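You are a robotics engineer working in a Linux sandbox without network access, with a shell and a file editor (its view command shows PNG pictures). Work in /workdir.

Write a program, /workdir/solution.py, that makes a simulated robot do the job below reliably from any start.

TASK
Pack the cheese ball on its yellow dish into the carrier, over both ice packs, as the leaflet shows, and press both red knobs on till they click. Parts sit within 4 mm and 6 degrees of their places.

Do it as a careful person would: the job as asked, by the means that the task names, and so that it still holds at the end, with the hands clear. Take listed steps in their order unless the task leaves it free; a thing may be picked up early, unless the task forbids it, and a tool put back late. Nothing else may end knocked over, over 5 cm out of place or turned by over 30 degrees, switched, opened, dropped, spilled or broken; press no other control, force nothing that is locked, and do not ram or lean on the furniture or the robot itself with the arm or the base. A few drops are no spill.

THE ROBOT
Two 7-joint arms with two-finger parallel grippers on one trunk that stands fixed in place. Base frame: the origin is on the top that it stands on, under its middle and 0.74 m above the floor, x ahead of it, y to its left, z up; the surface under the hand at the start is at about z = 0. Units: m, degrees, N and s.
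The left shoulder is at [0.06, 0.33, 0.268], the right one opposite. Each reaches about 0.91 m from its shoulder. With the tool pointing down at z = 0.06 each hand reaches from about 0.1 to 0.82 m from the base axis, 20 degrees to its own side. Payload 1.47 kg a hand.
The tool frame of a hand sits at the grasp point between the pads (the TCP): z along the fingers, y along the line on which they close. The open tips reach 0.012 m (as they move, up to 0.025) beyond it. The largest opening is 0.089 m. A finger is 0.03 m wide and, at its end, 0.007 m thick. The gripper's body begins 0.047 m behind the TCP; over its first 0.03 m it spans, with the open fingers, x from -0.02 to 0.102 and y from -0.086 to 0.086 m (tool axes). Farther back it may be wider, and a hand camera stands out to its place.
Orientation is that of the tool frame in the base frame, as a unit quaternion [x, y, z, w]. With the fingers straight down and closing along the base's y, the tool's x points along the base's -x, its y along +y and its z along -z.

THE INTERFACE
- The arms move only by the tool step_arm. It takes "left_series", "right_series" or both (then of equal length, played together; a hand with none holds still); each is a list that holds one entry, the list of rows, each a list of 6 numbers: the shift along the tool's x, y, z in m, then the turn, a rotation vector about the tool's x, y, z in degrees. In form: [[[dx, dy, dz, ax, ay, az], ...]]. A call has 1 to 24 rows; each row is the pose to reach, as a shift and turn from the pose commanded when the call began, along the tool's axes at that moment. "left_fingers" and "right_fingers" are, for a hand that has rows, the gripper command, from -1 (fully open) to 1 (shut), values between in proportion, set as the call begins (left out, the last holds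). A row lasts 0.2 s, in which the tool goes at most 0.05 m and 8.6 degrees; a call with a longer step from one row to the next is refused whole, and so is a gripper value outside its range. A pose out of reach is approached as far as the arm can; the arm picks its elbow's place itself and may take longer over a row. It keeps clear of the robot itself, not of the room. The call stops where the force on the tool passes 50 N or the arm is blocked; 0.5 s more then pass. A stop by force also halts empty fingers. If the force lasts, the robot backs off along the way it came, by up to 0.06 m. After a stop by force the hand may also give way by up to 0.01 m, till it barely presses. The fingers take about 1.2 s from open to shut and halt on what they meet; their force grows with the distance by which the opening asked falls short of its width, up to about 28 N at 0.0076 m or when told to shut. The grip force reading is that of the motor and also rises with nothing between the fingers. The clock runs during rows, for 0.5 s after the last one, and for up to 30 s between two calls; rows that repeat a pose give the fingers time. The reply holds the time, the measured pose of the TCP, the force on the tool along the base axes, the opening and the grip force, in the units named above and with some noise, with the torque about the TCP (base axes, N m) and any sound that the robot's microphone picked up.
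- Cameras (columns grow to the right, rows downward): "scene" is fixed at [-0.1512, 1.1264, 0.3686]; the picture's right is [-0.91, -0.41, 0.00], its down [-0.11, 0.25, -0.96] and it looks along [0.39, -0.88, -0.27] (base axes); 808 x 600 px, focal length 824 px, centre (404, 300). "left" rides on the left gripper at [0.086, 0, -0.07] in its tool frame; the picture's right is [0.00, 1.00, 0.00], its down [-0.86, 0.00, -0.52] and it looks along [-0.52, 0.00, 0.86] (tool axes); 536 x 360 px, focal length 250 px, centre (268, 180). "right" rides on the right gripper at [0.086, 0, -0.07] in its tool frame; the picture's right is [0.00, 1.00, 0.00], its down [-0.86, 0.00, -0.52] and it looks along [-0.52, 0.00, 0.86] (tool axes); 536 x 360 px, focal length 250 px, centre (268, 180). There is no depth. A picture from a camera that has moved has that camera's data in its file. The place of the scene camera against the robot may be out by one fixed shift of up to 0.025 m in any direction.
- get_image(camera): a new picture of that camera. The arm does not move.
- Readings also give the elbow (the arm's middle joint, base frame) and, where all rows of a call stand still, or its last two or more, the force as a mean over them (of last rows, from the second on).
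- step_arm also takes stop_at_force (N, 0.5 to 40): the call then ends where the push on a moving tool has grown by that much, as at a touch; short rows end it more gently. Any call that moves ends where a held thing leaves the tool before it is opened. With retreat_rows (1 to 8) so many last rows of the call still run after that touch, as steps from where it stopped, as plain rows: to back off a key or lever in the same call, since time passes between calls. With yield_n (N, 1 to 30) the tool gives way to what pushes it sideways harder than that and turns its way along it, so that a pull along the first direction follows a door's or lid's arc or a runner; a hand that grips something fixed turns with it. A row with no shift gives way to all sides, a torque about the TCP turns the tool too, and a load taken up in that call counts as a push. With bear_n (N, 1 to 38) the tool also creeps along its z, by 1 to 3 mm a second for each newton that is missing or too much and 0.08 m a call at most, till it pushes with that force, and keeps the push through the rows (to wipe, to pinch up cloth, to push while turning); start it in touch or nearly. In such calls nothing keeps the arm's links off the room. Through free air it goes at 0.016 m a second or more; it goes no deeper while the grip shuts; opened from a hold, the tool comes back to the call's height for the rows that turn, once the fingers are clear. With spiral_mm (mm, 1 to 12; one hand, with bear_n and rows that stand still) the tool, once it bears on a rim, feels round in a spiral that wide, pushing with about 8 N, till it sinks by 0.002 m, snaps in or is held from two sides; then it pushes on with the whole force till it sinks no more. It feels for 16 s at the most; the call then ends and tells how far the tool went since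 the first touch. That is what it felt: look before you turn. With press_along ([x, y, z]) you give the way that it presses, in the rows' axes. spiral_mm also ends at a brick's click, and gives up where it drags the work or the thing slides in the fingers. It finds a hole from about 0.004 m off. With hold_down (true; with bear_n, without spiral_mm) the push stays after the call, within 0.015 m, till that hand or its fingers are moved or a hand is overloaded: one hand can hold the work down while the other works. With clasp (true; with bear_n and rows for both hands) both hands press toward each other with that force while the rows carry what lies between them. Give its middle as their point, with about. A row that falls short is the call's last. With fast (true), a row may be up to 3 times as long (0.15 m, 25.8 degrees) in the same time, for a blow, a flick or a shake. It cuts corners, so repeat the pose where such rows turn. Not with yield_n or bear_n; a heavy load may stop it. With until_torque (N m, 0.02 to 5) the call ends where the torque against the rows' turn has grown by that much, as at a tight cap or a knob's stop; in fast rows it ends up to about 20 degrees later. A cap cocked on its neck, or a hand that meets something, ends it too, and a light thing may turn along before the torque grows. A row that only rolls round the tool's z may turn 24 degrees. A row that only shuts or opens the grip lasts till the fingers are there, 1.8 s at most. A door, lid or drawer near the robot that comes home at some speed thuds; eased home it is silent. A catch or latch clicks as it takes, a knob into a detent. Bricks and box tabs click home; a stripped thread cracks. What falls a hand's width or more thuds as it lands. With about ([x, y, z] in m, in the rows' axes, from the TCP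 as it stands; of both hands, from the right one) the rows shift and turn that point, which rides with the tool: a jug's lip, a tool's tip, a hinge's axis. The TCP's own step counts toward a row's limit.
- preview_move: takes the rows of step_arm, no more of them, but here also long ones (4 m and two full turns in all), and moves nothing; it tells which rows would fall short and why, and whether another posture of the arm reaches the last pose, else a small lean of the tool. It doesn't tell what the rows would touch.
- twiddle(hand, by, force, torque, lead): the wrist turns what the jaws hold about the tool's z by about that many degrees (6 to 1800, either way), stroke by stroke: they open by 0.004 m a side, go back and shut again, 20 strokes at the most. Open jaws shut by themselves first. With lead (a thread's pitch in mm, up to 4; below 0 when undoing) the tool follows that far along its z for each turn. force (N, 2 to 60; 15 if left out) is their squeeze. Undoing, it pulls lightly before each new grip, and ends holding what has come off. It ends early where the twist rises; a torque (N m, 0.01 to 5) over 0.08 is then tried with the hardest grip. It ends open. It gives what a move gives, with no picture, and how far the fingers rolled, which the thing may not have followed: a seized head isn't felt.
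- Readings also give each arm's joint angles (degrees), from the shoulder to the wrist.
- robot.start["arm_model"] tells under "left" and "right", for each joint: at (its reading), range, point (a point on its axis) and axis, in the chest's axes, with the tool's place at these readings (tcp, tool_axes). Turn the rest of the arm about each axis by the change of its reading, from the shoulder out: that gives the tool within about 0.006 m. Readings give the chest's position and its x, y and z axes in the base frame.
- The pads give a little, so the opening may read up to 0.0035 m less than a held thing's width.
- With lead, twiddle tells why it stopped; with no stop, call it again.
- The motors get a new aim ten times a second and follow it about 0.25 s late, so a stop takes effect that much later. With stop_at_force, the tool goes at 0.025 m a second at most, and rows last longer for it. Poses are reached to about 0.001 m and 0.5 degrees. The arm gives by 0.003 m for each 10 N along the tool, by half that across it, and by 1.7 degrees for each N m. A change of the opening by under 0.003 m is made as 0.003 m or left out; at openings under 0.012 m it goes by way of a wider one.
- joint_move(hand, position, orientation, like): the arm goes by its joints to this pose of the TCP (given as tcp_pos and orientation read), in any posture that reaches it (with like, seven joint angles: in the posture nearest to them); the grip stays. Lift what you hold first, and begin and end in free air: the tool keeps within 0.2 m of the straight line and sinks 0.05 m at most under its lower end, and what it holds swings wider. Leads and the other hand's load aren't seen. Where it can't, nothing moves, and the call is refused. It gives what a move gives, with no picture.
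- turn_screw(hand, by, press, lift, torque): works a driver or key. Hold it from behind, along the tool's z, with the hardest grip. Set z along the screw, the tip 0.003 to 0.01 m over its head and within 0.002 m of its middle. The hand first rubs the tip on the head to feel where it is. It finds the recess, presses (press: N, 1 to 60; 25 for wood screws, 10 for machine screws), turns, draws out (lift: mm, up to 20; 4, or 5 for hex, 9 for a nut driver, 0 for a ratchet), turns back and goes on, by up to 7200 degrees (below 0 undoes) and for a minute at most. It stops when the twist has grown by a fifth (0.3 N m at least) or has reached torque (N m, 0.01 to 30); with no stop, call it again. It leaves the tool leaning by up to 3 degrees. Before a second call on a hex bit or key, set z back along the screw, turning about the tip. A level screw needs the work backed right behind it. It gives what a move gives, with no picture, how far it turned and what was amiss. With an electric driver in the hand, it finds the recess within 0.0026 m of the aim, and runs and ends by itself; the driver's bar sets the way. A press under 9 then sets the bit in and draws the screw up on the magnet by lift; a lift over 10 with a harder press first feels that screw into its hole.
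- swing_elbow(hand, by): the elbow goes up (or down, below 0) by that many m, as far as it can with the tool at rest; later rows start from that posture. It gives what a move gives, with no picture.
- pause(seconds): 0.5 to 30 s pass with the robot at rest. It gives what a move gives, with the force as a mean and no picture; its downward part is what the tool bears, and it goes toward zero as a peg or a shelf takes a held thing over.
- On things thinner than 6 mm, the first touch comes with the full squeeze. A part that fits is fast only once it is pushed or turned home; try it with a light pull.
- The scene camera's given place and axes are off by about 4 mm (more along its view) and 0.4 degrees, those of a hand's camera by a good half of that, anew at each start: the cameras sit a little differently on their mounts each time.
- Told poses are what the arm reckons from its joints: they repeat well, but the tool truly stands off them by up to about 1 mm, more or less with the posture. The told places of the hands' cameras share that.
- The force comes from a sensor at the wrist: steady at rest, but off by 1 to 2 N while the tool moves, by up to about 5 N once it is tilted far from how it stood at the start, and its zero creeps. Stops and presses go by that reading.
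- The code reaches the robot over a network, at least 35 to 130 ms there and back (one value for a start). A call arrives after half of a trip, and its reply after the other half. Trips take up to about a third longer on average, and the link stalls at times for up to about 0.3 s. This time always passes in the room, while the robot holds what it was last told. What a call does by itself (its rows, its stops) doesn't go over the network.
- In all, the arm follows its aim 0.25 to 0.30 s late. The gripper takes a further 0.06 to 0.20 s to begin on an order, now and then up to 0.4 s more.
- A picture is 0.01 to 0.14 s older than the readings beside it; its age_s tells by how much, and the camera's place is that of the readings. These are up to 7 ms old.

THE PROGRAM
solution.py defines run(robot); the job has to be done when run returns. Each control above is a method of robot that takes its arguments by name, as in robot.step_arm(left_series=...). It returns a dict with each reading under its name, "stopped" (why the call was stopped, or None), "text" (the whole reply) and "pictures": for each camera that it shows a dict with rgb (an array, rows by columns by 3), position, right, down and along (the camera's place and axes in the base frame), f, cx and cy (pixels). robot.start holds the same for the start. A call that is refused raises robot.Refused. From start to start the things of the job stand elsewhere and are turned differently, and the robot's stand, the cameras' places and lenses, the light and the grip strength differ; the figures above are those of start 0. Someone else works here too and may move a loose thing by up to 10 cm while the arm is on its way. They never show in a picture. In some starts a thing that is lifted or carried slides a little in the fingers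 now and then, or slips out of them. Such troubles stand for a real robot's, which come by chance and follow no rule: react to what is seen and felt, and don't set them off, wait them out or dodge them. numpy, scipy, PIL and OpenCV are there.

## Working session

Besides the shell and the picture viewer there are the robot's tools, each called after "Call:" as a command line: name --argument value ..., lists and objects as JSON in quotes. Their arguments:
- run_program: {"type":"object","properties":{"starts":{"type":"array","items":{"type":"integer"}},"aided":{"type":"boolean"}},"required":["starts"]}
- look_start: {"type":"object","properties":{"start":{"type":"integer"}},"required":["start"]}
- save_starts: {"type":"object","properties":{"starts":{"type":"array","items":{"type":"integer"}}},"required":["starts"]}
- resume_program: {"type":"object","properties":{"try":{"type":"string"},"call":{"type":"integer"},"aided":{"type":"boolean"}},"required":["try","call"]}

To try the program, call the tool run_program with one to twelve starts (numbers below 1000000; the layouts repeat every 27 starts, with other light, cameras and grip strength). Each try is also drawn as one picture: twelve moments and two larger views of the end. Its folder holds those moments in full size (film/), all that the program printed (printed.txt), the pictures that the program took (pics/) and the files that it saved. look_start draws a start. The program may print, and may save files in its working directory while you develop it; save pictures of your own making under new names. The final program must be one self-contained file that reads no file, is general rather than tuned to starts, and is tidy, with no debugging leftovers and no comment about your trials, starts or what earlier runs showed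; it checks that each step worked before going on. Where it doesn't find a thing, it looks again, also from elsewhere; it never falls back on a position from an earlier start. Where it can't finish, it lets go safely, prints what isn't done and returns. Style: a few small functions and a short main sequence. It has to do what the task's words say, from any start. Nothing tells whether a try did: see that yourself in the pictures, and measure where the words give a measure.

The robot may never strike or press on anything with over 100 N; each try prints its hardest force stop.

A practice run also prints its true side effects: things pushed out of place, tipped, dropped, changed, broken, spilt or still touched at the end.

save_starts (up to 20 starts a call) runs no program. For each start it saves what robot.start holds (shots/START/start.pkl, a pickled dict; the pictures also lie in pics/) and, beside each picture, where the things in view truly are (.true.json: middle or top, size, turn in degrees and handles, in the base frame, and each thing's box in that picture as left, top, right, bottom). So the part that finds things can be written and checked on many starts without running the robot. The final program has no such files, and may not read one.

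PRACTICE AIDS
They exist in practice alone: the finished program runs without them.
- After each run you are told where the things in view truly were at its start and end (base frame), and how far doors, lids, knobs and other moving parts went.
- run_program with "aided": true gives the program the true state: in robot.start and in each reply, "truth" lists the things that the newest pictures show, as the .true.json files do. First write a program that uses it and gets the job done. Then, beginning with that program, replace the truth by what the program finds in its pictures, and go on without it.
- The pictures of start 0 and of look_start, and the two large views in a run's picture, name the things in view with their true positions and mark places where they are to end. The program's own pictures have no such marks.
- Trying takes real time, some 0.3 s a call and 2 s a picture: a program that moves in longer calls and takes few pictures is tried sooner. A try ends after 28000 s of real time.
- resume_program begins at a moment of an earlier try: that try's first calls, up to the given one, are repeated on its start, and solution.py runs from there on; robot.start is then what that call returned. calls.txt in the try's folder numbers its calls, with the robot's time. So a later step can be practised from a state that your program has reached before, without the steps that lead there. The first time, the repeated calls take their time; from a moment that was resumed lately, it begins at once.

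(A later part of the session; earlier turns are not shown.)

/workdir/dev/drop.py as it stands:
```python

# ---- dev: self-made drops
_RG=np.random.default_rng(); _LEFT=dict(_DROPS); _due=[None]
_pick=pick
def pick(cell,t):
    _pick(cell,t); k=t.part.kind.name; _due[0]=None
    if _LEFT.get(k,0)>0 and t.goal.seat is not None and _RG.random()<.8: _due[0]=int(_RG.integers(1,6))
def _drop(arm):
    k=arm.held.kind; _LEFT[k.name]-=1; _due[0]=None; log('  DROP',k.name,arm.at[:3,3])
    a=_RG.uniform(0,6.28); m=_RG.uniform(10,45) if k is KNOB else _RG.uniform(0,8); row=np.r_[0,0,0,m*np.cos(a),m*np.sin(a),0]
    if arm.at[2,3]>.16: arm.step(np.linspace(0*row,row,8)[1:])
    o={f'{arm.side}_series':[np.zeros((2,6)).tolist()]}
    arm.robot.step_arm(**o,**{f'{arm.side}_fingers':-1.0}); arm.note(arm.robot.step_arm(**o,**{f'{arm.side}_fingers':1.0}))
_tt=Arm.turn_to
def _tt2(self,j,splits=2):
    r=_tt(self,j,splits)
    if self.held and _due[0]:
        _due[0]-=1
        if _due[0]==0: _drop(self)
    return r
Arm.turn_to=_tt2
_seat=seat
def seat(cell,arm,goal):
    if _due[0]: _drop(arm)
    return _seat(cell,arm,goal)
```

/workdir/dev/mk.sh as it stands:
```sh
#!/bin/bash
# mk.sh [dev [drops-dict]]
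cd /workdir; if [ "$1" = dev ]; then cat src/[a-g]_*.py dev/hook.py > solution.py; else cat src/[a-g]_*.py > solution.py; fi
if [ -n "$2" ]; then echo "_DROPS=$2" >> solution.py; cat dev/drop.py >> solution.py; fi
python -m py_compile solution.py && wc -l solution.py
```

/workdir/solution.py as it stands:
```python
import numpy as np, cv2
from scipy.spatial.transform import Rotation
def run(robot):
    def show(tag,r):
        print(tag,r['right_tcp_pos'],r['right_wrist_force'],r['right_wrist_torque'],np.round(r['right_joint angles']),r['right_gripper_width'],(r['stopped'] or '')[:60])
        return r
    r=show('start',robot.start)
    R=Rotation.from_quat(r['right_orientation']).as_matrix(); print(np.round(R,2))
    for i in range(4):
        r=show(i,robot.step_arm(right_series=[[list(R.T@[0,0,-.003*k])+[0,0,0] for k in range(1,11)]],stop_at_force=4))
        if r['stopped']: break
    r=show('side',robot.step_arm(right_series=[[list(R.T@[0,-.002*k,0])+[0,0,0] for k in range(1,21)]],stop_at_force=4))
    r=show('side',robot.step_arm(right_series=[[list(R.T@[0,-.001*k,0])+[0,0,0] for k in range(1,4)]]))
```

```bash
cd /workdir; cat src/g_job.py; cat dev/hook.py
```

```text
# ---------------------------------------------------------------- planning

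NEAR = .03      # the height over a part, or over its place, from which the last look is taken
SNUG = .012     # the play between the fingers and a part that lies close to something else


@dataclass
class Berth:
    """Where a part is taken up or put down, with the postures at cruising height and just above it."""
    cost: float
    frame: np.ndarray = None
    postures: np.ndarray = None
    seat: np.ndarray = None     # the same frame as seen from the base, if it is a seat
    opening: float = 0.0


@dataclass
class Transfer:
    cost: float
    arm: Arm
    part: Part
    hold: np.ndarray
    source: Berth
    goal: Berth


def vantage(tool, kind):
    """The pose over a seat from which the base is seen well."""
    return pose(*kind.back * tool[:2, 0], kind.lift) @ tool


def berth(arm, kind, hold, places, space, opening):
    """The one of these places (frame, seat) at which the arm stands best with this hold."""
    best, load = Berth(np.inf), kind.beads(inv(hold))
    tips = block((-.015, .015), (-opening / 2, opening / 2), [tip_reach(kind.width)])
    for frame, seat in places:
        tool = frame @ hold
        if tilt_of(tool) < 110 or abs(tool[2, 1]) > .6 or carry(tool, tips)[:, 2].min() < 0:
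            continue
        hover = raised(tool, kind.lift) if seat is None else vantage(tool, kind)
        cost, run = arm.station([tool, hover, arm.top_of(hover, load)], space, opening)
        if cost + 3 * abs(tool[2, 1]) < best.cost:
            best = Berth(cost + 3 * abs(tool[2, 1]), frame, run[:0:-1], seat, opening)
    return best


def source_of(cell, arm, part, hold):
    """Where the arm stands best to take up a part with this hold, its fingers well open if there is room."""
    if part.held:
        return Berth(0 if arm.held is part else np.inf)
    places, kind = [(frame, None) for frame in part.twins()], part.kind
    options = [(0, kind.ajar, False), (1, kind.width + SNUG, False)]
    if part.askew:      # the fingers may have to reach into the carrier
        options.append((5, kind.width + kind.slack, True))
    for extra, opening, at_base in options:
        source = berth(arm, kind, hold, places, cell.space(arm, part, at_base), opening)
        if source.cost < np.inf:
            return replace(source, cost=source.cost + extra)
    return Berth(np.inf)


def ways_to_take(cell, parts):
    """The ways in which one of these parts can be taken up, as transfers without a goal, the plainest first."""
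    ways = [(cost, arm, part, hold) for part in parts for arm in cell.arms
            for cost, hold in ([(0, inv(part.frame))] if part.held else part.kind.holds())]
    for cost, arm, part, hold in sorted(ways, key=lambda way: way[0]):
        yield cost, Transfer(cost, arm, part, hold, source_of(cell, arm, part, hold), None)


def cheapest(cell, ways, places):
    """The easiest transfer to one of these places, or None."""
    best = None
    for least, way in ways:
        if best and least > best.cost:
            break
        if way.source.cost < np.inf:
            kind, space = way.part.kind, cell.space(way.arm, way.part, at_base=places[0][1] is not None)
            goal = berth(way.arm, kind, way.hold, places, space, kind.width + kind.slack)
            cost = least + way.source.cost + goal.cost
            if cost < (best.cost if best else np.inf):
                best = replace(way, cost=cost, goal=goal)
    return best


def detour(cell, parts, seats):
    """A transfer to a free spot on the table from which the part can get on, or None."""
    kind, ways, later = parts[0].kind, list(ways_to_take(cell, parts)), copy.copy(cell)
    for rest, spot in itertools.product(kind.rests[:2], cell.free_spots(kind)[:20]):
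        level = Part(kind, spot).twins()
        transfer = cheapest(cell, ways, [(frame @ rest, None) for frame in level])
        if transfer:
            later.loose = [part for part in cell.loose if part is not transfer.part]
            onward = seats if rest is kind.rests[0] else [(frame, None) for frame in level]
            if cheapest(later, ways_to_take(later, [Part(kind, transfer.goal.frame)]), onward):
                return transfer
    return None


def plan(cell, parts, by_table=False):
    """The next transfer of one of these parts: to a seat, or else by way of the table."""
    kind = parts[0].kind
    seats = [(cell.base.frame @ seat.frame @ pose(yaw=yaw), seat.frame @ pose(yaw=yaw))
             for seat in of_kind(kind, cell.todo) for yaw in kind.turns]
    ready = [part for part in parts if part.held or (tilt_of(part.frame) < 45 and not part.askew)]
    transfer = None if by_table else cheapest(cell, ways_to_take(cell, ready), seats)
    if not (transfer and transfer.cost < 2) and cell.make_way():
        return plan(cell, parts, by_table)
    transfer = transfer or detour(cell, parts, seats)
    if not transfer:
        raise Trouble(f"the {kind.name} cannot be brought to its place")
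    return transfer


# ---------------------------------------------------------------- handling

# Where a part is tried in turn, beside where its seat was seen, if it does not go down.
HOPS = [(0, 0), (.002, 0), (-.002, 0), (.001, .0017), (-.001, -.0017), (-.001, .0017), (.001, -.0017),
        (.004, 0), (-.004, 0)]


def follow(views, spreads, screens=()):
    """Corrects the poses of parts from close by, and checks that they are about where they were."""
    before = {part: part.frame for part in spreads}
    shares = fit(views[-1:], spreads, screens, (22, 14, 8, 5, 3, 2))
    for part in spreads:
        if shares[part] < .25 or gap(part.frame, before[part])[0] > .025:
            part.frame = before[part]
            raise Trouble(f"the {part.kind.name} is not where it was")
    if len(views) > 1:
        fit(views, spreads, screens, (4, 3, 2))


def note_grip(arm):
    """Finds how a part sits in the fingers, and notes that for later."""
    view = arm.look()
    fit([view], {arm.held: IN_HAND}, (), (16, 8, 4, 2))
    arm.gripped, arm.mount = arm.held.frame, MOUNT @ nudge(view.error)


def check_grip(arm):
    """Takes a picture and finds the held part's new pose if it has slid or swung in the fingers."""
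    view, part, shares = arm.look(), arm.held, {}
    steady = copy.copy(view)
    steady.camera = view.tool @ arm.mount
    pivot = Part(part.kind, arm.gripped, held=True).pivot()
    for drop, swing in itertools.product((0, .008), (0,) if part.kind is KNOB else (0, -7, 7, -15, 15, -25, 25)):
        slid = Part(part.kind, pivot @ pose(z=-drop, pitch=swing) @ inv(pivot) @ arm.gripped, held=True)
        shares[slid] = fit([steady], {slid: SLIDING}, (), (12, 8, 4, 2), FIXED)[slid] - .1 * bool(drop or swing)
    best = max(shares, key=shares.get).frame
    shift, angle = gap(best, arm.gripped)
    part.frame = best if shift > .0015 or angle > 2 else arm.gripped
    return view


def leeway(arms, part):
    """The shift that takes a part off the foot of an arm, if it lies against one."""
    for arm in arms:
        away = part.kind.beads(part.frame)[:, :2] - arm.root[:2, 3]
        away = away[np.linalg.norm(away, axis=1).argmin()]
        if np.linalg.norm(away) < .085:
            return pose(*.012 * away / np.linalg.norm(away))
    return pose()


def pick(cell, transfer):
    """Takes a part up, by sight, and checks that the fingers have it."""
    arm, part, hold, kind = transfer.arm, transfer.part, transfer.hold, transfer.part.kind
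    part.frame, views = transfer.source.frame, []
    arm.set_fingers(transfer.source.opening)
    arm.travel(transfer.source.postures, cell.space(arm, part))
    for height in (kind.lift, NEAR):
        views.append(arm.look())
        follow(views, {part: ASKEW if part.askew else RESTING})
        tool = part.frame @ hold
        near = pose(*-NEAR * tool[2, 1] * tool[:3, 1]) @ raised(tool, NEAR)
        if height > NEAR:
            arm.glide(raised(near, height - NEAR), near)
    if not arm.glide(near, tool, stride=.005, stop_at_force=8) or gap(arm.at, tool)[0] < .002:
        arm.set_fingers(0)
    if abs(arm.opening - kind.width) > .003:
        arm.set_fingers(transfer.source.opening)
        arm.glide(raised(tool, kind.lift))
        raise Trouble(f"the fingers missed the {kind.name}")
    away = leeway(cell.arms, part) @ arm.at
    cell.loose.remove(part)
    arm.held, part.frame, part.held = part, inv(hold), True
    note_grip(arm)
    arm.glide(raised(away, .003), raised(away, kind.lift), stride=.008)


def bring(cell, transfer):
    """Carries the held part over its goal; if it has swung in the fingers, the goal is chosen anew."""
    arm, part = transfer.arm, transfer.part
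    for _ in range(3):
        arm.travel(transfer.goal.postures, cell.space(arm, at_base=transfer.goal.seat is not None))
        check_grip(arm)
        if gap(part.frame, inv(transfer.hold))[1] < 6:
            return transfer.goal
        transfer = plan(cell, [part], by_table=transfer.goal.seat is None)
    raise Trouble(f"the {part.kind.name} keeps moving in the fingers")


def height_over(arm, frame):
    return (arm.at @ arm.held.frame - frame)[2, 3]


def lower(arm, frame, start=NEAR):
    """Lowers the held part to this frame till it touches."""
    tool = frame @ inv(arm.held.frame)
    arm.glide(raised(tool, start), raised(tool, -.01), stride=.002, stop_at_force=5)


def sink(arm, frame):
    """Lowers the held part into its seat, trying a little to each side if it does not go down."""
    start = NEAR
    for hop in HOPS:
        lower(arm, frame @ pose(*hop), start)
        if height_over(arm, frame) < .004:
            return True
        start = height_over(arm, frame) + .005
        arm.glide(raised(arm.at, .005))
    return False


def thread(arm, frame):
    """Lowers the held knob onto its pin, feeling for the pin if it does not go on at once."""
    lower(arm, frame)
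    for way in (dict(yield_n=1), dict(spiral_mm=4)):
        if height_over(arm, frame) > .006:
            arm.bear(8, 15, **way)
    return height_over(arm, frame) < .006


def release(arm):
    kind = arm.let_go().kind
    arm.glide(raised(arm.at, kind.lift), vantage(arm.at, kind), stride=.008)


def seat(cell, arm, goal):
    """Brings the held part down into its seat, by sight and by feel, and tells whether it went home."""
    part, base, views = arm.held, Part(GUIDE, cell.base.frame), []
    for height in (part.kind.lift, NEAR):
        views.append(check_grip(arm))
        follow(views, {part: IN_HAND, base: RESTING}, [part])
        tool = base.frame @ goal.seat @ inv(part.frame)
        if height > NEAR:
            arm.glide(raised(tool, height), raised(tool, NEAR), stop_at_force=5)
    cell.base.frame, arm.heard = base.frame, ""
    if (thread if part.kind is KNOB else sink)(arm, base.frame @ goal.seat):
        return True
    arm.glide(raised(arm.at, .02), raised(tool, part.kind.lift), vantage(tool, part.kind))
    return False


def press(arm):
    """Presses straight down, harder each time till a click is heard, eases off, and tells whether one was."""
    def clicked():
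        return "snap" in arm.heard or "click" in arm.heard
    for force in (12, 24, 37):
        if not clicked():
            arm.bear(force)
    arm.bear(2)
    return clicked()


def fasten(arm):
    """Presses the held knob on and lets it go; if it has not clicked, presses on its head. Tells whether it did."""
    knob, clicked = arm.held, press(arm)
    release(arm)
    if not clicked:
        head = pose(*carry(knob.frame, (0, 0, .022)), yaw_of(arm.at @ DOWN)) @ DOWN @ pose(z=-tip_reach(0))
        arm.set_fingers(0)
        arm.glide(raised(head, .02), raised(head, -.005), stride=.002, stop_at_force=5)
        clicked = press(arm)
        arm.glide(raised(arm.at, KNOB.lift))
    return clicked


def place(cell, transfer):
    """Puts the held part where the transfer leads, and books it as packed once it is seen or heard to be."""
    arm, part, kind, goal = transfer.arm, transfer.part, transfer.part.kind, bring(cell, transfer)
    if goal.seat is None:
        lower(arm, goal.frame)
        release(arm)
        cell.loose.append(part)
        return
    if not any(seat(cell, arm, goal) for _ in range(2)):
        raise Trouble(f"the {kind.name} does not go home")
    if kind is KNOB:
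        cell.clicks += fasten(arm)
        part.frame = cell.base.frame @ goal.seat
    else:
        release(arm)
        base, part.frame = Part(GUIDE, cell.base.frame), cell.base.frame @ goal.seat
        follow([arm.look()], {part: SET_DOWN, base: RESTING}, [part])
        cell.base.frame = base.frame
    if not cell.book(part):
        raise Trouble(f"the {kind.name} seems to sit off its place")


def put_aside(cell):
    """Sets a part that is still held down on the table."""
    for arm in cell.arms:
        if arm.held:
            place(cell, plan(cell, [arm.held], by_table=True))


def pack(cell, kind):
    """Packs the parts of one kind; after a mishap it starts afresh, with a closer look at how they lie."""
    parts, mishaps = [], []
    for _ in range(16):
        try:
            put_aside(cell)
            cell.survey(thorough=len(mishaps) > 3)
            if mishaps or not of_kind(kind, cell.loose):
                cell.search(kind, [part.frame for part in parts])
            if mishaps and not isinstance(mishaps[-1], Slip) and kind is not KNOB:
                for part in of_kind(kind, cell.loose):
                    cell.book(part)
            parts = of_kind(kind, cell.loose) or parts
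            if of_kind(kind, cell.loose):
                transfer = plan(cell, [part for part in parts if part.askew] or parts)
                pick(cell, transfer)
                place(cell, transfer)
            elif of_kind(kind, cell.todo):
                raise Trouble(f"the {kind.name} is nowhere to be seen")
        except Trouble as trouble:
            print(f"Trying again: {trouble}.")
            mishaps.append(trouble)
        if not of_kind(kind, cell.todo):
            return
    raise Trouble(f"the {kind.name} could not be packed")


def withdraw(cell):
    """Sets down what is still held, on a free spot or else right below the hand, and parks the arms."""
    for attempt in range(4):
        try:
            for arm in cell.arms:
                if arm.held and attempt > 1:
                    arm.glide(raised(arm.at, -arm.at[2, 3]), stop_at_force=5)
                    release(arm)
            put_aside(cell)
            cell.park()
            return
        except Trouble as trouble:
            print(f"Trying again: {trouble}.")
    print("The arms could not be parked.")


def run(robot):
    cell = Cell(robot)
    try:
        for kind in ORDER:
            pack(cell, kind)
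        print("The carrier is packed;", "both knobs have clicked." if cell.clicks == 2 else "a knob has not clicked.")
    except Trouble as trouble:
        print(f"Giving up: {trouble}. Not packed: {', '.join(seat.kind.name for seat in cell.todo)}.")
    withdraw(cell)

# ---- dev hooks
import pickle as _pk, traceback as _tb
_LOG=open('log.txt','w')
def log(*a):
    print(*a,file=_LOG); _LOG.flush()
np.set_printoptions(precision=4,suppress=True,linewidth=200)
_KN={'carrier base':'base','ice pack':'ice pack','carrier shelf':'shelf','cheese ball dish':'dish','carrier dome':'dome','locking knob':'knob','leaflet':'leaflet'}
_MID={'base':.0305,'ice pack':.011,'shelf':.018,'dish':.047,'dome':.068,'knob':.011}
class Spy:
    def __init__(s,robot): s._r=robot; s.start=robot.start; s.Refused=robot.Refused; s.n=0; s.shots=[]; s.fits=[]; s.slides=[]; s.idents=[]; s.last=robot.start; s.truth=None
    def __getattr__(s,name):
        f=getattr(s._r,name)
        def g(**k):
            s.n+=1
            try: r=f(**k)
            except s.Refused as e:
                log(s.n,name,'REFUSED',e,{a:b for a,b in k.items() if 'series' not in a}); raise
            side=k.get('hand') or k.get('camera') or ('left' if 'left_series' in k else 'right')
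            if name=='get_image':
                log(s.n,name,side,'shot',len(s.shots)); s.truth=r.get('truth')
                s.shots.append(dict(n=s.n,side=side,pic=dict(r['pictures'][side]),truth=r.get('truth'),rd={a:b for a,b in s.last.items() if a not in('pictures','text','truth','arm_model')}))
                return r
            s.last=r
            if name=='pause': return r
            extra=[l[:110] for l in r['text'].split('\n') if not l.startswith(('hardest','stops so','left_','right_','clock','chest','left joints','right joints','head pan','truth'))]
            dq=np.abs(np.array(k['like'])-r[side+'_joint angles']).max().round(1) if 'like' in k else ''
            if 'like' in k:
                e=[chain(np.array(q,float))[3][0] for q in (k['like'],r[side+'_joint angles'])]; dq=f"{dq} de {1000*np.linalg.norm(e[0]-e[1]):.0f}"
            log(s.n,f"{r['clock']:.1f}",name[:4],side[0],r[side+'_tcp_pos'],*(('q',np.round(r[side+'_joint angles']).astype(int).tolist(),dq) if 'like' in k else ()),'F',r[side+'_wrist_force'],*(('M',r[side+'_wrist_torque'],'w',r[side+'_gripper_width'],r[side+'_finger_force']) if 'like' not in k else ()),{a:(round(b,3) if isinstance(b,float) else b) for a,b in k.items() if a not in('left_series','right_series','hand','position','orientation','like','press_along')} or '',extra or '')
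            return r
        return g
    def dump(s):
        for sh in s.shots: sh['pic']['rgb']=cv2.imencode('.png',sh['pic']['rgb'])[1]
        _pk.dump((s.shots,s.fits),open('shots.pkl','wb')); _pk.dump(s.slides,open('slides.pkl','wb')); _pk.dump(s.idents,open('idents.pkl','wb'))
_SPY=None
def _err(part,tool):
    fr=tool@part.frame if part.held else part.frame
    T=[t for t in _SPY.truth or () if _KN.get(t['name'])==part.kind.name]
    if not T: return ''
    c=carry(fr,(0,0,_MID[part.kind.name])); t=min(T,key=lambda t:np.linalg.norm(c-t['centre']))
    return f"err {np.round(1000*(c-t['centre']),1)} yaw {wrap(yaw_of(fr)-t['yaw'],180) if part.kind is not KNOB else 0:.1f} tilt {np.degrees(np.arccos(min(fr[2,2],1))):.1f}/{t.get('tilt')}"
_look=Arm.look
def _look2(self):
    v=_look(self); v.shot=len(_SPY.shots)-1; return v
Arm.look=_look2
_fit,_follow=fit,follow
def follow(views,spreads,screens=()):
    global fit
    def f2(views,spreads,screens=(),*a,**k):
        b={p:p.frame for p in spreads}; sh=_fit(views,spreads,screens,*a,**k)
        _SPY.fits.append(dict(shots=[v.shot for v in views],parts=[(p.kind.name,b[p],p.frame,p.held) for p in spreads]))
        for p in spreads:
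            d=inv(b[p])@p.frame
            log(f"  FIT{len(_SPY.fits)-1} {p.kind.name}{' held' if p.held else ''} share {sh[p]:.2f} moved {np.round(1000*d[:3,3],1)} {np.round(Rotation.from_matrix(d[:3,:3]).as_rotvec(degrees=True),1)}",_err(p,views[-1].tool))
        return sh
    fit=f2
    try: return _follow(views,spreads,screens)
    finally: fit=_fit
_cg,_ng=check_grip,note_grip
def _rel(shot,tool,part):
    sh=_SPY.shots[shot]; T=[t for t in sh['truth'] or () if _KN.get(t['name'])==part.kind.name]
    if not T: return None
    c=carry(tool@part.frame,(0,0,_MID[part.kind.name])); t=min(T,key=lambda t:np.linalg.norm(c-t['centre']))
    return carry(inv(tool),t['centre']),t.get('tilt')
def note_grip(arm):
    _ng(arm); arm.first=len(_SPY.shots)-1; arm.r0=_rel(arm.first,arm.at,arm.held)
def check_grip(arm):
    part=arm.held; b=part.frame; view=_cg(arm)
    r0,r1=arm.r0,_rel(view.shot,view.tool,part)
    _SPY.slides.append(dict(first=arm.first,shot=view.shot,kind=part.kind.name,gripped=arm.gripped,before=b,after=part.frame))
    ts=r0 and r1 and np.linalg.norm(r1[0]-r0[0])>.0025
    if ts or part.frame is not arm.gripped:
        d=gap(part.frame,arm.gripped); log('  SLID',part.kind.name,f'{1000*d[0]:.1f}mm {d[1]:.1f}deg shot',view.shot,'TRUE' if ts else '',np.round(1000*(r1[0]-r0[0]),1) if r0 and r1 else '','after',_err(part,view.tool))
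    return view
_id=identify
def identify(views,kind,allowed):
    r=_id(views,kind,allowed); _SPY.idents.append(dict(shots=[v.shot for v in views],kind=kind.name))
    log('  IDENT',kind.name,[v.shot for v in views],[(np.round(p.frame[:3,3],3).tolist(),p.askew,_err(p,None)) for p in filter(None,[r])]); return r
_lower=lower
def lower(arm,frame,*a,**k):
    _lower(arm,frame,*a,**k); log(f'  LOWER {arm.held.kind.name} above {1000*height_over(arm,frame):.1f}')
_thread=thread
def thread(arm,frame):
    r=_thread(arm,frame); log(f'  THREAD above {1000*height_over(arm,frame):.1f}',np.round(1000*(arm.at@arm.held.frame-frame)[:2,3],1)); return r
_plan=plan
def plan(cell,*a,**k):
    log('  SURVEY',[(p.kind.name,*np.round(p.frame[:2,3],3).tolist(),round(yaw_of(p.frame))) for p in [cell.base]+cell.loose],np.round(cell.edges,3) if len(cell.todo)==7 else '')
    t=_plan(cell,*a,**k); log('=====',t.part.kind.name,t.arm.side,'cost',round(t.cost,2),'lean',round(np.degrees(np.arctan2(t.hold[2,0],-t.hold[2,2]))),'x',round(t.hold[0,3],3),'open',t.source.opening,'TO TABLE' if t.goal.seat is None else ''); return t
_print=print
def print(*a,**k):
    _print(*a,**k)
    if not k: _print('!!',*a,file=_LOG)
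_run=run
def run(robot):
    global _SPY
    _SPY=Spy(robot)
    try: _run(_SPY)
    except Exception: log('!!',_tb.format_exc()); raise
    finally: _SPY.dump()
```

```bash
cd /workdir; bash dev/mk.sh dev
```

```text
1518 solution.py
```

Call:
run_program --starts '[215,211,216,219,220,221,223,224,225,226,227,228]' --aided true

```text
start 215: the program ran to its end; ended at 533 s after 333 calls; force stops 0; side effects: none; picture: runs/022_start215/film.png
truly, at the start (base frame, m): carrier base middle [0.41, -0.197, 0.031], turned -83.0 degrees; ice pack middle [0.222, -0.064, 0.011], turned -74.0 degrees; ice pack middle [0.157, 0.154, 0.011], turned -23.0 degrees; carrier shelf middle [0.482, -0.544, 0.018], turned -106.0 degrees; carrier dome middle [0.478, 0.162, 0.068], turned 176.0 degrees; locking knob middle [0.172, -0.274, 0.011], turned 46.0 degrees; leaflet middle [0.636, -0.204, 0.133], turned -90.0 degrees
truly, at the end (base frame, m): carrier base middle [0.41, -0.198, 0.031], turned -83.0 degrees; ice pack middle [0.45, -0.194, 0.016], turned -82.0 degrees; ice pack middle [0.371, -0.204, 0.016], turned 97.0 degrees; carrier shelf middle [0.411, -0.198, 0.048], turned -83.0 degrees; cheese ball dish middle [0.41, -0.199, 0.081], turned -83.0 degrees; carrier dome middle [0.411, -0.199, 0.11], turned 98.0 degrees; locking knob middle [0.393, -0.066, 0.058], turned 124.0 degrees; locking knob middle [0.427, -0.33, 0.058], turned 37.0 degrees; microwave start button middle [0.299, 0.51, 0.219], slid to -0.0 (shut 0.0, open 0.002)
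truly, parts that move: microwave start button slides from 0 (shut) to 2 (open) mm: -0 at the start, -0 to -0 on the way, -0 at the end
The carrier is packed; both knobs have clicked.

start 211: the program ran to its end; ended at 599 s after 374 calls; force stops 0; side effects: none; picture: runs/022_start211/film.png
truly, at the start (base frame, m): carrier base middle [0.31, 0.058, 0.031], turned -179.0 degrees; ice pack middle [0.203, 0.282, 0.011], turned 148.0 degrees; ice pack middle [0.156, 0.523, 0.011], turned 40.0 degrees; carrier shelf middle [0.446, -0.253, 0.018], turned -22.0 degrees; cheese ball dish middle [0.111, -0.15, 0.047], turned 105.0 degrees; carrier dome middle [0.473, 0.503, 0.068], turned 49.0 degrees; locking knob middle [0.234, -0.27, 0.011], turned 177.0 degrees; locking knob middle [0.317, -0.083, 0.011], turned 66.0 degrees; leaflet middle [0.602, 0.095, 0.133], turned -90.0 degrees
truly, at the end (base frame, m): carrier base middle [0.31, 0.057, 0.031], turned -179.0 degrees; ice pack middle [0.311, 0.097, 0.016], turned -179.0 degrees; ice pack middle [0.311, 0.018, 0.016], turned 1.0 degrees; carrier shelf middle [0.31, 0.057, 0.048], turned -179.0 degrees; cheese ball dish middle [0.31, 0.058, 0.081], turned 1.0 degrees; carrier dome middle [0.31, 0.057, 0.11], turned -179.0 degrees; locking knob middle [0.443, 0.059, 0.058], turned 152.0 degrees; locking knob middle [0.177, 0.055, 0.058], turned -33.0 degrees
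truly, parts that move: microwave time dial turns from 0 (shut) to 330 (open) degrees: 0 at the start, 0 to 0 on the way, 0 at the end
Trying again: the dish is not where it was.
The carrier is packed; both knobs have clicked.

start 216: the program ran to its end; ended at 831 s after 513 calls; force stops 0; side effects: none; picture: runs/022_start216/film.png
truly, at the start (base frame, m): carrier base middle [0.339, 0.118, 0.031], turned 162.0 degrees; ice pack middle [0.206, 0.345, 0.011], turned -179.0 degrees; ice pack middle [0.132, 0.533, 0.011], turned 29.0 degrees; carrier shelf middle [0.495, -0.294, 0.018], turned 129.0 degrees; cheese ball dish middle [0.263, -0.138, 0.047], turned -107.0 degrees; carrier dome middle [0.48, 0.496, 0.068], turned -70.0 degrees; locking knob middle [0.43, -0.063, 0.011], turned -111.0 degrees; locking knob middle [0.19, -0.357, 0.011], turned 46.0 degrees; leaflet middle [0.646, 0.099, 0.133], turned -90.0 degrees; microwave start button middle [0.299, 0.81, 0.219], slid to -0.0 (shut 0.0, open 0.002)
truly, at the end (base frame, m): carrier base middle [0.337, 0.121, 0.031], turned 163.0 degrees; carrier shelf middle [0.338, 0.12, 0.048], turned 163.0 degrees; cheese ball dish middle [0.336, 0.121, 0.081], turned -17.0 degrees; carrier dome middle [0.337, 0.123, 0.11], turned 163.0 degrees; locking knob middle [0.21, 0.16, 0.058], turned 108.0 degrees; locking knob middle [0.465, 0.082, 0.058], turned 8.0 degrees
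truly, parts that move: microwave start button slides from 0 (shut) to 2 (open) mm: -0 at the start, -0 to -0 on the way, -0 at the end; microwave time dial turns from 0 (shut) to 330 (open) degrees: 0 at the start, 0 to 0 on the way, 0 at the end; microwave stop button slides from 0 (shut) to 2 (open) mm: -0 at the start, -0 to -0 on the way, -0 at the end
Trying again: the ice pack slipped out of the fingers.
Trying again: the ice pack slipped out of the fingers.
Trying again: the knob is not where it was.
The carrier is packed; both knobs have clicked.

start 219: the program ran to its end; ended at 493 s after 327 calls; force stops 0; side effects: none; picture: runs/022_start219/film.png
truly, at the start (base frame, m): carrier base middle [0.404, -0.198, 0.031], turned -99.0 degrees; ice pack middle [0.222, -0.284, 0.011], turned -64.0 degrees; ice pack middle [0.101, 0.141, 0.011], turned 124.0 degrees; carrier shelf middle [0.529, -0.617, 0.018], turned 64.0 degrees; cheese ball dish middle [0.282, -0.46, 0.047], turned -93.0 degrees; carrier dome middle [0.408, 0.193, 0.068], turned -69.0 degrees; locking knob middle [0.118, -0.515, 0.011], turned -171.0 degrees; locking knob middle [0.233, -0.667, 0.011], turned -90.0 degrees; leaflet middle [0.638, -0.212, 0.133], turned -91.0 degrees
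truly, at the end (base frame, m): carrier base middle [0.404, -0.198, 0.031], turned -99.0 degrees; ice pack middle [0.444, -0.205, 0.016], turned 81.0 degrees; ice pack middle [0.366, -0.192, 0.016], turned 81.0 degrees; carrier shelf middle [0.404, -0.199, 0.048], turned 81.0 degrees; cheese ball dish middle [0.405, -0.199, 0.081], turned -99.0 degrees; carrier dome middle [0.404, -0.197, 0.11], turned -99.0 degrees; locking knob middle [0.425, -0.067, 0.058], turned -30.0 degrees; locking knob middle [0.384, -0.33, 0.058], turned 172.0 degrees
The carrier is packed; both knobs have clicked.

start 220: the program ran to its end; ended at 533 s after 345 calls; force stops 0; side effects: none; picture: runs/022_start220/film.png
truly, at the start (base frame, m): carrier base middle [0.255, 0.059, 0.031], turned 32.0 degrees; ice pack middle [0.231, 0.302, 0.011], turned 137.0 degrees; ice pack middle [0.223, 0.482, 0.011], turned -7.0 degrees; carrier shelf middle [0.407, -0.233, 0.018], turned 94.0 degrees; cheese ball dish middle [0.184, -0.178, 0.047], turned -11.0 degrees; carrier dome middle [0.489, 0.48, 0.068], turned 84.0 degrees; locking knob middle [0.212, -0.339, 0.011], turned -138.0 degrees; locking knob middle [0.396, -0.446, 0.011], turned -117.0 degrees; leaflet middle [0.636, 0.096, 0.133], turned -90.0 degrees
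truly, at the end (base frame, m): carrier base middle [0.255, 0.059, 0.031], turned 32.0 degrees; ice pack middle [0.234, 0.093, 0.016], turned 32.0 degrees; ice pack middle [0.276, 0.024, 0.016], turned -148.0 degrees; carrier shelf middle [0.255, 0.058, 0.048], turned 32.0 degrees; cheese ball dish middle [0.257, 0.058, 0.081], turned 30.0 degrees; carrier dome middle [0.255, 0.058, 0.11], turned -148.0 degrees; locking knob middle [0.368, 0.128, 0.058], turned -167.0 degrees; locking knob middle [0.142, -0.011, 0.058], turned -5.0 degrees
truly, parts that move: microwave time dial turns from 0 (shut) to 330 (open) degrees: 0 at the start, 0 to 0 on the way, 0 at the end
The carrier is packed; both knobs have clicked.

start 221: the program ran to its end; ended at 510 s after 324 calls; force stops 0; side effects: none; picture: runs/022_start221/film.png
truly, at the start (base frame, m): carrier base middle [0.401, 0.008, 0.031], turned -87.0 degrees; ice pack middle [0.23, -0.077, 0.011], turned -86.0 degrees; ice pack middle [0.106, 0.191, 0.011], turned -129.0 degrees; carrier shelf middle [0.414, -0.275, 0.018], turned -84.0 degrees; cheese ball dish middle [0.212, -0.269, 0.047], turned 160.0 degrees; carrier dome middle [0.341, 0.351, 0.068], turned -90.0 degrees; locking knob middle [0.406, -0.494, 0.011], turned 118.0 degrees; locking knob middle [0.183, -0.396, 0.011], turned 39.0 degrees; leaflet middle [0.636, -0.004, 0.133], turned -90.0 degrees
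truly, at the end (base frame, m): carrier base middle [0.401, 0.008, 0.031], turned -86.0 degrees; ice pack middle [0.441, 0.01, 0.016], turned -86.0 degrees; ice pack middle [0.361, 0.006, 0.016], turned 94.0 degrees; carrier shelf middle [0.401, 0.008, 0.048], turned 94.0 degrees; cheese ball dish middle [0.4, 0.007, 0.081], turned 94.0 degrees; carrier dome middle [0.401, 0.009, 0.11], turned 93.0 degrees; locking knob middle [0.392, 0.141, 0.058], turned 132.0 degrees; locking knob middle [0.41, -0.125, 0.058], turned -88.0 degrees
truly, parts that move: microwave time dial turns from 0 (shut) to 330 (open) degrees: 0 at the start, 0 to 0 on the way, 0 at the end
The carrier is packed; both knobs have clicked.

start 223: the program ran to its end; ended at 524 s after 333 calls; force stops 0; side effects: none; picture: runs/022_start223/film.png
truly, at the start (base frame, m): carrier base middle [0.369, -0.11, 0.031], turned -88.0 degrees; ice pack middle [0.11, -0.027, 0.011], turned -95.0 degrees; ice pack middle [0.146, 0.174, 0.011], turned 104.0 degrees; carrier shelf middle [0.512, -0.489, 0.018], turned -12.0 degrees; cheese ball dish middle [0.201, -0.22, 0.047], turned 93.0 degrees; carrier dome middle [0.428, 0.283, 0.068], turned -6.0 degrees; locking knob middle [0.314, -0.464, 0.011], turned -21.0 degrees; locking knob middle [0.265, -0.607, 0.011], turned 13.0 degrees; leaflet middle [0.636, -0.104, 0.133], turned -90.0 degrees
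truly, at the end (base frame, m): carrier base middle [0.369, -0.11, 0.031], turned -88.0 degrees; ice pack middle [0.409, -0.108, 0.016], turned -88.0 degrees; carrier shelf middle [0.368, -0.11, 0.048], turned 92.0 degrees; cheese ball dish middle [0.369, -0.111, 0.081], turned -88.0 degrees; carrier dome middle [0.369, -0.111, 0.11], turned -88.0 degrees; locking knob middle [0.373, -0.243, 0.058], turned -89.0 degrees; locking knob middle [0.365, 0.023, 0.058], turned 45.0 degrees
The carrier is packed; both knobs have clicked.

start 224: the program ran to its end; ended at 2715 s after 1640 calls; force stops 0; side effects: none; picture: runs/022_start224/film.png
truly, at the start (base frame, m): carrier base middle [0.409, -0.052, 0.031], turned -87.0 degrees; ice pack middle [0.159, 0.028, 0.011], turned 163.0 degrees; ice pack middle [0.189, 0.176, 0.011], turned -96.0 degrees; carrier shelf middle [0.419, -0.396, 0.018], turned -91.0 degrees; carrier dome middle [0.471, 0.309, 0.068], turned -177.0 degrees; locking knob middle [0.442, -0.567, 0.011], turned 120.0 degrees; locking knob middle [0.256, -0.241, 0.011], turned -53.0 degrees; leaflet middle [0.643, -0.094, 0.133], turned -90.0 degrees
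truly, at the end (base frame, m): carrier base middle [0.409, -0.052, 0.031], turned -87.0 degrees; ice pack middle [0.369, -0.055, 0.016], turned 93.0 degrees; ice pack middle [0.449, -0.051, 0.016], turned -87.0 degrees; carrier shelf middle [0.41, -0.047, 0.052], turned 93.0 degrees; cheese ball dish middle [0.24, -0.063, 0.047], turned 90.0 degrees; carrier dome middle [0.471, 0.309, 0.068], turned -177.0 degrees; locking knob middle [0.442, -0.567, 0.011], turned 120.0 degrees; locking knob middle [0.256, -0.241, 0.011], turned -53.0 degrees; microwave time dial middle [0.291, 0.632, 0.327], turned to 0.0 degrees (shut 0.0, open 330.0)
truly, parts that move: microwave time dial turns from 0 (shut) to 330 (open) degrees: 0 at the start, 0 to 0 on the way, 0 at the end; microwave start button slides from 0 (shut) to 2 (open) mm: -0 at the start, -0 to -0 on the way, -0 at the end
Trying again: the dish slipped out of the fingers.
Trying again: the dish does not go home.
Trying again: the dish does not go home.
Trying again: the dish slipped out of the fingers.
Trying again: the dish does not go home.
Trying again: the dish does not go home.
Trying again: the dish does not go home.
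Trying again: the dish does not go home.
Trying again: the dish slipped out of the fingers.
Trying again: the dish does not go home.
Trying again: the dish slipped out of the fingers.
Trying again: the dish does not go home.
Trying again: the dish slipped out of the fingers.
Trying again: the dish does not go home.
Trying again: the dish does not go home.
Trying again: the dish does not go home.
Giving up: the dish could not be packed. Not packed: dish, dome, knob, knob.

start 225: the program ran to its end; ended at 585 s after 379 calls; force stops 1, the hardest at 54 N; side effects: none; picture: runs/022_start225/film.png
truly, at the start (base frame, m): carrier base middle [0.4, 0.181, 0.031], turned -87.0 degrees; ice pack middle [0.16, 0.153, 0.011], turned 46.0 degrees; ice pack middle [0.213, 0.379, 0.011], turned -104.0 degrees; carrier shelf middle [0.519, -0.244, 0.018], turned -158.0 degrees; cheese ball dish middle [0.219, -0.086, 0.047], turned -142.0 degrees; carrier dome middle [0.368, 0.513, 0.068], turned 86.0 degrees; locking knob middle [0.298, -0.37, 0.011], turned 163.0 degrees; locking knob middle [0.253, -0.297, 0.011], turned 13.0 degrees; leaflet middle [0.632, 0.11, 0.133], turned -95.0 degrees
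truly, at the end (base frame, m): carrier base middle [0.4, 0.181, 0.031], turned -87.0 degrees; ice pack middle [0.439, 0.182, 0.016], turned 93.0 degrees; ice pack middle [0.361, 0.178, 0.016], turned -87.0 degrees; carrier shelf middle [0.401, 0.182, 0.048], turned 93.0 degrees; cheese ball dish middle [0.401, 0.181, 0.081], turned 93.0 degrees; carrier dome middle [0.4, 0.181, 0.11], turned -87.0 degrees; locking knob middle [0.407, 0.048, 0.058], turned 0.0 degrees; locking knob middle [0.393, 0.314, 0.058], turned 67.0 degrees
Trying again: the right arm refused a move: it found no way there; nothing moved.
The carrier is packed; both knobs have clicked.

start 226: the program ran to its end; ended at 488 s after 325 calls; force stops 0; side effects: none; picture: runs/022_start226/film.png
truly, at the start (base frame, m): carrier base middle [0.418, -0.185, 0.031], turned -86.0 degrees; ice pack middle [0.17, -0.022, 0.011], turned -3.0 degrees; ice pack middle [0.239, 0.114, 0.011], turned -92.0 degrees; carrier shelf middle [0.505, -0.542, 0.018], turned -76.0 degrees; cheese ball dish middle [0.263, -0.453, 0.047], turned -16.0 degrees; carrier dome middle [0.529, 0.207, 0.068], turned -15.0 degrees; locking knob middle [0.13, -0.573, 0.011], turned 87.0 degrees; locking knob middle [0.403, -0.724, 0.011], turned -160.0 degrees; leaflet middle [0.641, -0.175, 0.133], turned -89.0 degrees
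truly, at the end (base frame, m): carrier base middle [0.417, -0.185, 0.031], turned -86.0 degrees; ice pack middle [0.378, -0.189, 0.016], turned -86.0 degrees; ice pack middle [0.457, -0.183, 0.016], turned -86.0 degrees; carrier shelf middle [0.417, -0.186, 0.048], turned 95.0 degrees; cheese ball dish middle [0.417, -0.187, 0.081], turned -86.0 degrees; carrier dome middle [0.418, -0.187, 0.11], turned -86.0 degrees; locking knob middle [0.427, -0.318, 0.058], turned 80.0 degrees; locking knob middle [0.407, -0.053, 0.058], turned -147.0 degrees; microwave start button middle [0.299, 0.51, 0.219], slid to -0.0 (shut 0.0, open 0.002)
truly, parts that move: microwave start button slides from 0 (shut) to 2 (open) mm: -0 at the start, -0 to -0 on the way, -0 at the end
The carrier is packed; both knobs have clicked.

start 227: the program ran to its end; ended at 586 s after 384 calls; force stops 0; side effects: none; picture: runs/022_start227/film.png
truly, at the start (base frame, m): carrier base middle [0.355, -0.191, 0.031], turned -171.0 degrees; ice pack middle [0.19, -0.006, 0.011], turned 21.0 degrees; ice pack middle [0.155, 0.181, 0.011], turned 163.0 degrees; carrier shelf middle [0.527, -0.636, 0.018], turned 8.0 degrees; cheese ball dish middle [0.293, -0.425, 0.047], turned 36.0 degrees; carrier dome middle [0.471, 0.199, 0.068], turned 136.0 degrees; locking knob middle [0.356, -0.56, 0.011], turned -154.0 degrees; locking knob middle [0.165, -0.548, 0.011], turned 79.0 degrees; leaflet middle [0.636, -0.204, 0.133], turned -90.0 degrees
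truly, at the end (base frame, m): carrier base middle [0.356, -0.19, 0.031], turned -171.0 degrees; ice pack middle [0.35, -0.151, 0.016], turned 10.0 degrees; ice pack middle [0.363, -0.229, 0.016], turned 9.0 degrees; carrier shelf middle [0.356, -0.19, 0.048], turned -170.0 degrees; cheese ball dish middle [0.357, -0.19, 0.081], turned 9.0 degrees; carrier dome middle [0.355, -0.189, 0.11], turned 9.0 degrees; locking knob middle [0.487, -0.168, 0.058], turned -150.0 degrees; locking knob middle [0.225, -0.211, 0.058], turned -153.0 degrees
Trying again: the fingers missed the dish.
The carrier is packed; both knobs have clicked.

start 228: the program ran to its end; ended at 501 s after 327 calls; force stops 0; side effects: none; picture: runs/022_start228/film.png
truly, at the start (base frame, m): carrier base middle [0.382, 0.049, 0.031], turned -90.0 degrees; ice pack middle [0.193, 0.325, 0.011], turned -138.0 degrees; ice pack middle [0.214, 0.512, 0.011], turned -42.0 degrees; carrier shelf middle [0.388, -0.273, 0.018], turned -167.0 degrees; cheese ball dish middle [0.189, 0.079, 0.047], turned -165.0 degrees; carrier dome middle [0.526, 0.398, 0.068], turned 155.0 degrees; locking knob middle [0.259, -0.083, 0.011], turned 164.0 degrees; locking knob middle [0.236, -0.358, 0.011], turned 128.0 degrees; leaflet middle [0.628, 0.017, 0.133], turned -91.0 degrees; microwave start button middle [0.3, 0.76, 0.219], slid to -0.0 (shut 0.0, open 0.002); microwave time dial middle [0.291, 0.782, 0.327], turned to 0.0 degrees (shut 0.0, open 330.0)
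truly, at the end (base frame, m): carrier base middle [0.382, 0.047, 0.031], turned -89.0 degrees; ice pack middle [0.343, 0.048, 0.016], turned -89.0 degrees; ice pack middle [0.421, 0.047, 0.016], turned 91.0 degrees; carrier shelf middle [0.383, 0.048, 0.048], turned -89.0 degrees; cheese ball dish middle [0.383, 0.048, 0.081], turned -89.0 degrees; carrier dome middle [0.382, 0.047, 0.11], turned -89.0 degrees; locking knob middle [0.384, -0.086, 0.058], turned -125.0 degrees; locking knob middle [0.38, 0.18, 0.058], turned 159.0 degrees
truly, parts that move: microwave start button slides from 0 (shut) to 2 (open) mm: -0 at the start, -0 to -0 on the way, -0 at the end; microwave time dial turns from 0 (shut) to 330 (open) degrees: 0 at the start, 0 to 0 on the way, 0 at the end
The carrier is packed; both knobs have clicked.
```

```bash
cd /workdir; grep -n "=====\|!!\|LOWER\|SLID" runs/022_start224/log.txt | head -40; echo; grep -n "stop" runs/022_start225/log.txt | grep -v "stop_at_force': [58]}\s*$" | cut -c1-260 | head -20
```

```text
15:===== ice pack right cost 0.13 lean 0 x -0.0 open 0.075 
44:  LOWER ice pack above -0.7
63:===== ice pack left cost 0.17 lean 0 x -0.0 open 0.075 
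92:  LOWER ice pack above -0.4
111:===== shelf right cost 0.03 lean 0 x -0.087 open 0.035 
131:  SLID shelf 2.4mm 0.1deg shot 29  [-0.   0.4 -0.2] after err [ 0.2  1.5 -1.2] yaw -0.1 tilt 0.3/0
133:  SLID shelf 2.4mm 0.1deg shot 30  [-0.   0.4 -0.3] after err [ 0.2  1.5 -1.3] yaw -0.1 tilt 0.3/0
138:  SLID shelf 2.7mm 0.3deg shot 31  [-0.2  0.1 -0.4] after err [-0.1  1.  -1.2] yaw 0.5 tilt 0.3/0
144:  LOWER shelf above 1.3
163:===== dish right cost 0.72 lean -10 x -0.069 open 0.035 
180:!! Trying again: the dish slipped out of the fingers.
210:===== dish right cost 0.92 lean 0 x -0.064 open 0.035 
230:  SLID dish 1.5mm 0.9deg shot 50  [-0.3  0.1 -0.4] after err [-0.2  2.1 -1.7] yaw -0.2 tilt 0.9/0
232:  SLID dish 1.5mm 1.0deg shot 51  [-0.3  0.1 -0.4] after err [-0.2  2.  -1.7] yaw -0.2 tilt 0.9/0
237:  SLID dish 2.0mm 1.2deg shot 52  [0.1 0.3 0.3] after err [-0.   2.4 -1.7] yaw 0.1 tilt 0.4/1
243:  LOWER dish above 13.6
246:  LOWER dish above 13.7
249:  LOWER dish above 13.6
252:  LOWER dish above 13.6
255:  LOWER dish above 13.8
258:  LOWER dish above 13.4
261:  LOWER dish above 13.5
264:  LOWER dish above 13.7
267:  LOWER dish above 13.4
271:  SLID dish 5.0mm 2.3deg shot 53 TRUE [-0.6  0.5  3.9] after err [ 0.2  2.9 -1.9] yaw -0.4 tilt 3.8/5
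276:  SLID dish 5.5mm 1.8deg shot 54 TRUE [-0.5  0.   4.1] after err [-0.3  3.1 -2. ] yaw -0.3 tilt 0.7/1
282:  LOWER dish above 7.5
285:  LOWER dish above 7.0
288:  LOWER dish above 6.5
291:  LOWER dish above 7.0
294:  LOWER dish above 6.8
297:  LOWER dish above 6.7
300:  LOWER dish above 6.6
303:  LOWER dish above 6.7
306:  LOWER dish above 6.1
309:!! Trying again: the dish does not go home.
314:===== dish right cost 0.08 lean -2 x -0.068 open 0.0 TO TABLE
315:===== dish right cost 0.08 lean -2 x -0.068 open 0.0 TO TABLE
321:  SLID dish 3.3mm 0.5deg shot 55 TRUE [-0.9  0.1  3.5] after err [-1.  -1.  -0.5] yaw 0.3 tilt 1.4/1
323:  LOWER dish above 1.2

47:43 70.8 step r [0.4393, 0.1777, 0.0426] F [0.1, 0.4, -1.3] M [-0.08, 0.0, 0.0] w 0.0529 28.0 {'stop_at_force': 5} ['stopped in row 19 (right hand): the force on the tool changed by as much as was asked; the commanded pose now ']
136:132 206.2 step r [0.3622, 0.1698, 0.0387] F [0.4, 0.3, -1.2] M [-0.07, 0.05, 0.01] w 0.0533 27.1 {'stop_at_force': 5} ['stopped in row 19 (right hand): the force on the tool changed by as much as was asked; the commanded pose now ']
188:178 274.2 step r [0.4041, 0.0936, 0.0665] F [-0.1, -0.1, 0.5] M [-0.16, -0.07, -0.02] w 0.0059 27.1 {'stop_at_force': 5} ['stopped in row 20 (right hand): the force on the tool changed by as much as was asked; the commanded pose now ']
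237:224 341.9 step l [0.3958, 0.2506, 0.089] F [-0.2, 0.4, -2.5] M [0.21, 0.0, 0.0] w 0.0059 27.2 {'stop_at_force': 5} ['stopped in row 20 (left hand): the force on the tool changed by as much as was asked; the commanded pose now l']
287:270 407.2 step l [0.3987, 0.1862, 0.1856] F [-0.2, 0.7, -1.4] M [0.08, 0.01, 0.04] w 0.0129 27.7 {'stop_at_force': 5} ['stopped in row 18 (left hand): the force on the tool changed by as much as was asked; the commanded pose now l']
336:315 471.7 step l [0.3915, 0.3188, 0.083] F [0.1, 0.6, 1.1] M [-0.08, 0.0, 0.01] w 0.0237 27.7 {'stop_at_force': 5} ['stopped in row 17 (left hand): the force on the tool changed by as much as was asked; the commanded pose now l']
390:363 547.2 step l [0.4073, 0.0439, 0.0955] F [0.0, 0.5, 0.3] M [-0.07, 0.04, 0.01] w 0.0237 28.0 {'stop_at_force': 5} ['stopped in row 14 (left hand): the force on the tool changed by as much as was asked; the commanded pose now l']
396:367 558.5 step l [0.408, 0.0435, 0.0754] F [-1.3, 1.9, 5.6] M [-0.1, 0.06, 0.03] w 0.0237 28.3 {'bear_n': 37} ['stopped in row 10 (left hand): the force on the tool passed its limit at 54 N (the readings are from after the']
401:372 570.7 step l [0.4089, 0.0477, 0.0948] F [0.2, 0.2, 1.8] M [-0.13, 0.04, 0.01] w 0.0 22.2 {'stop_at_force': 5} ['stopped in row 18 (left hand): the force on the tool changed by as much as was asked; the commanded pose now l']
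```

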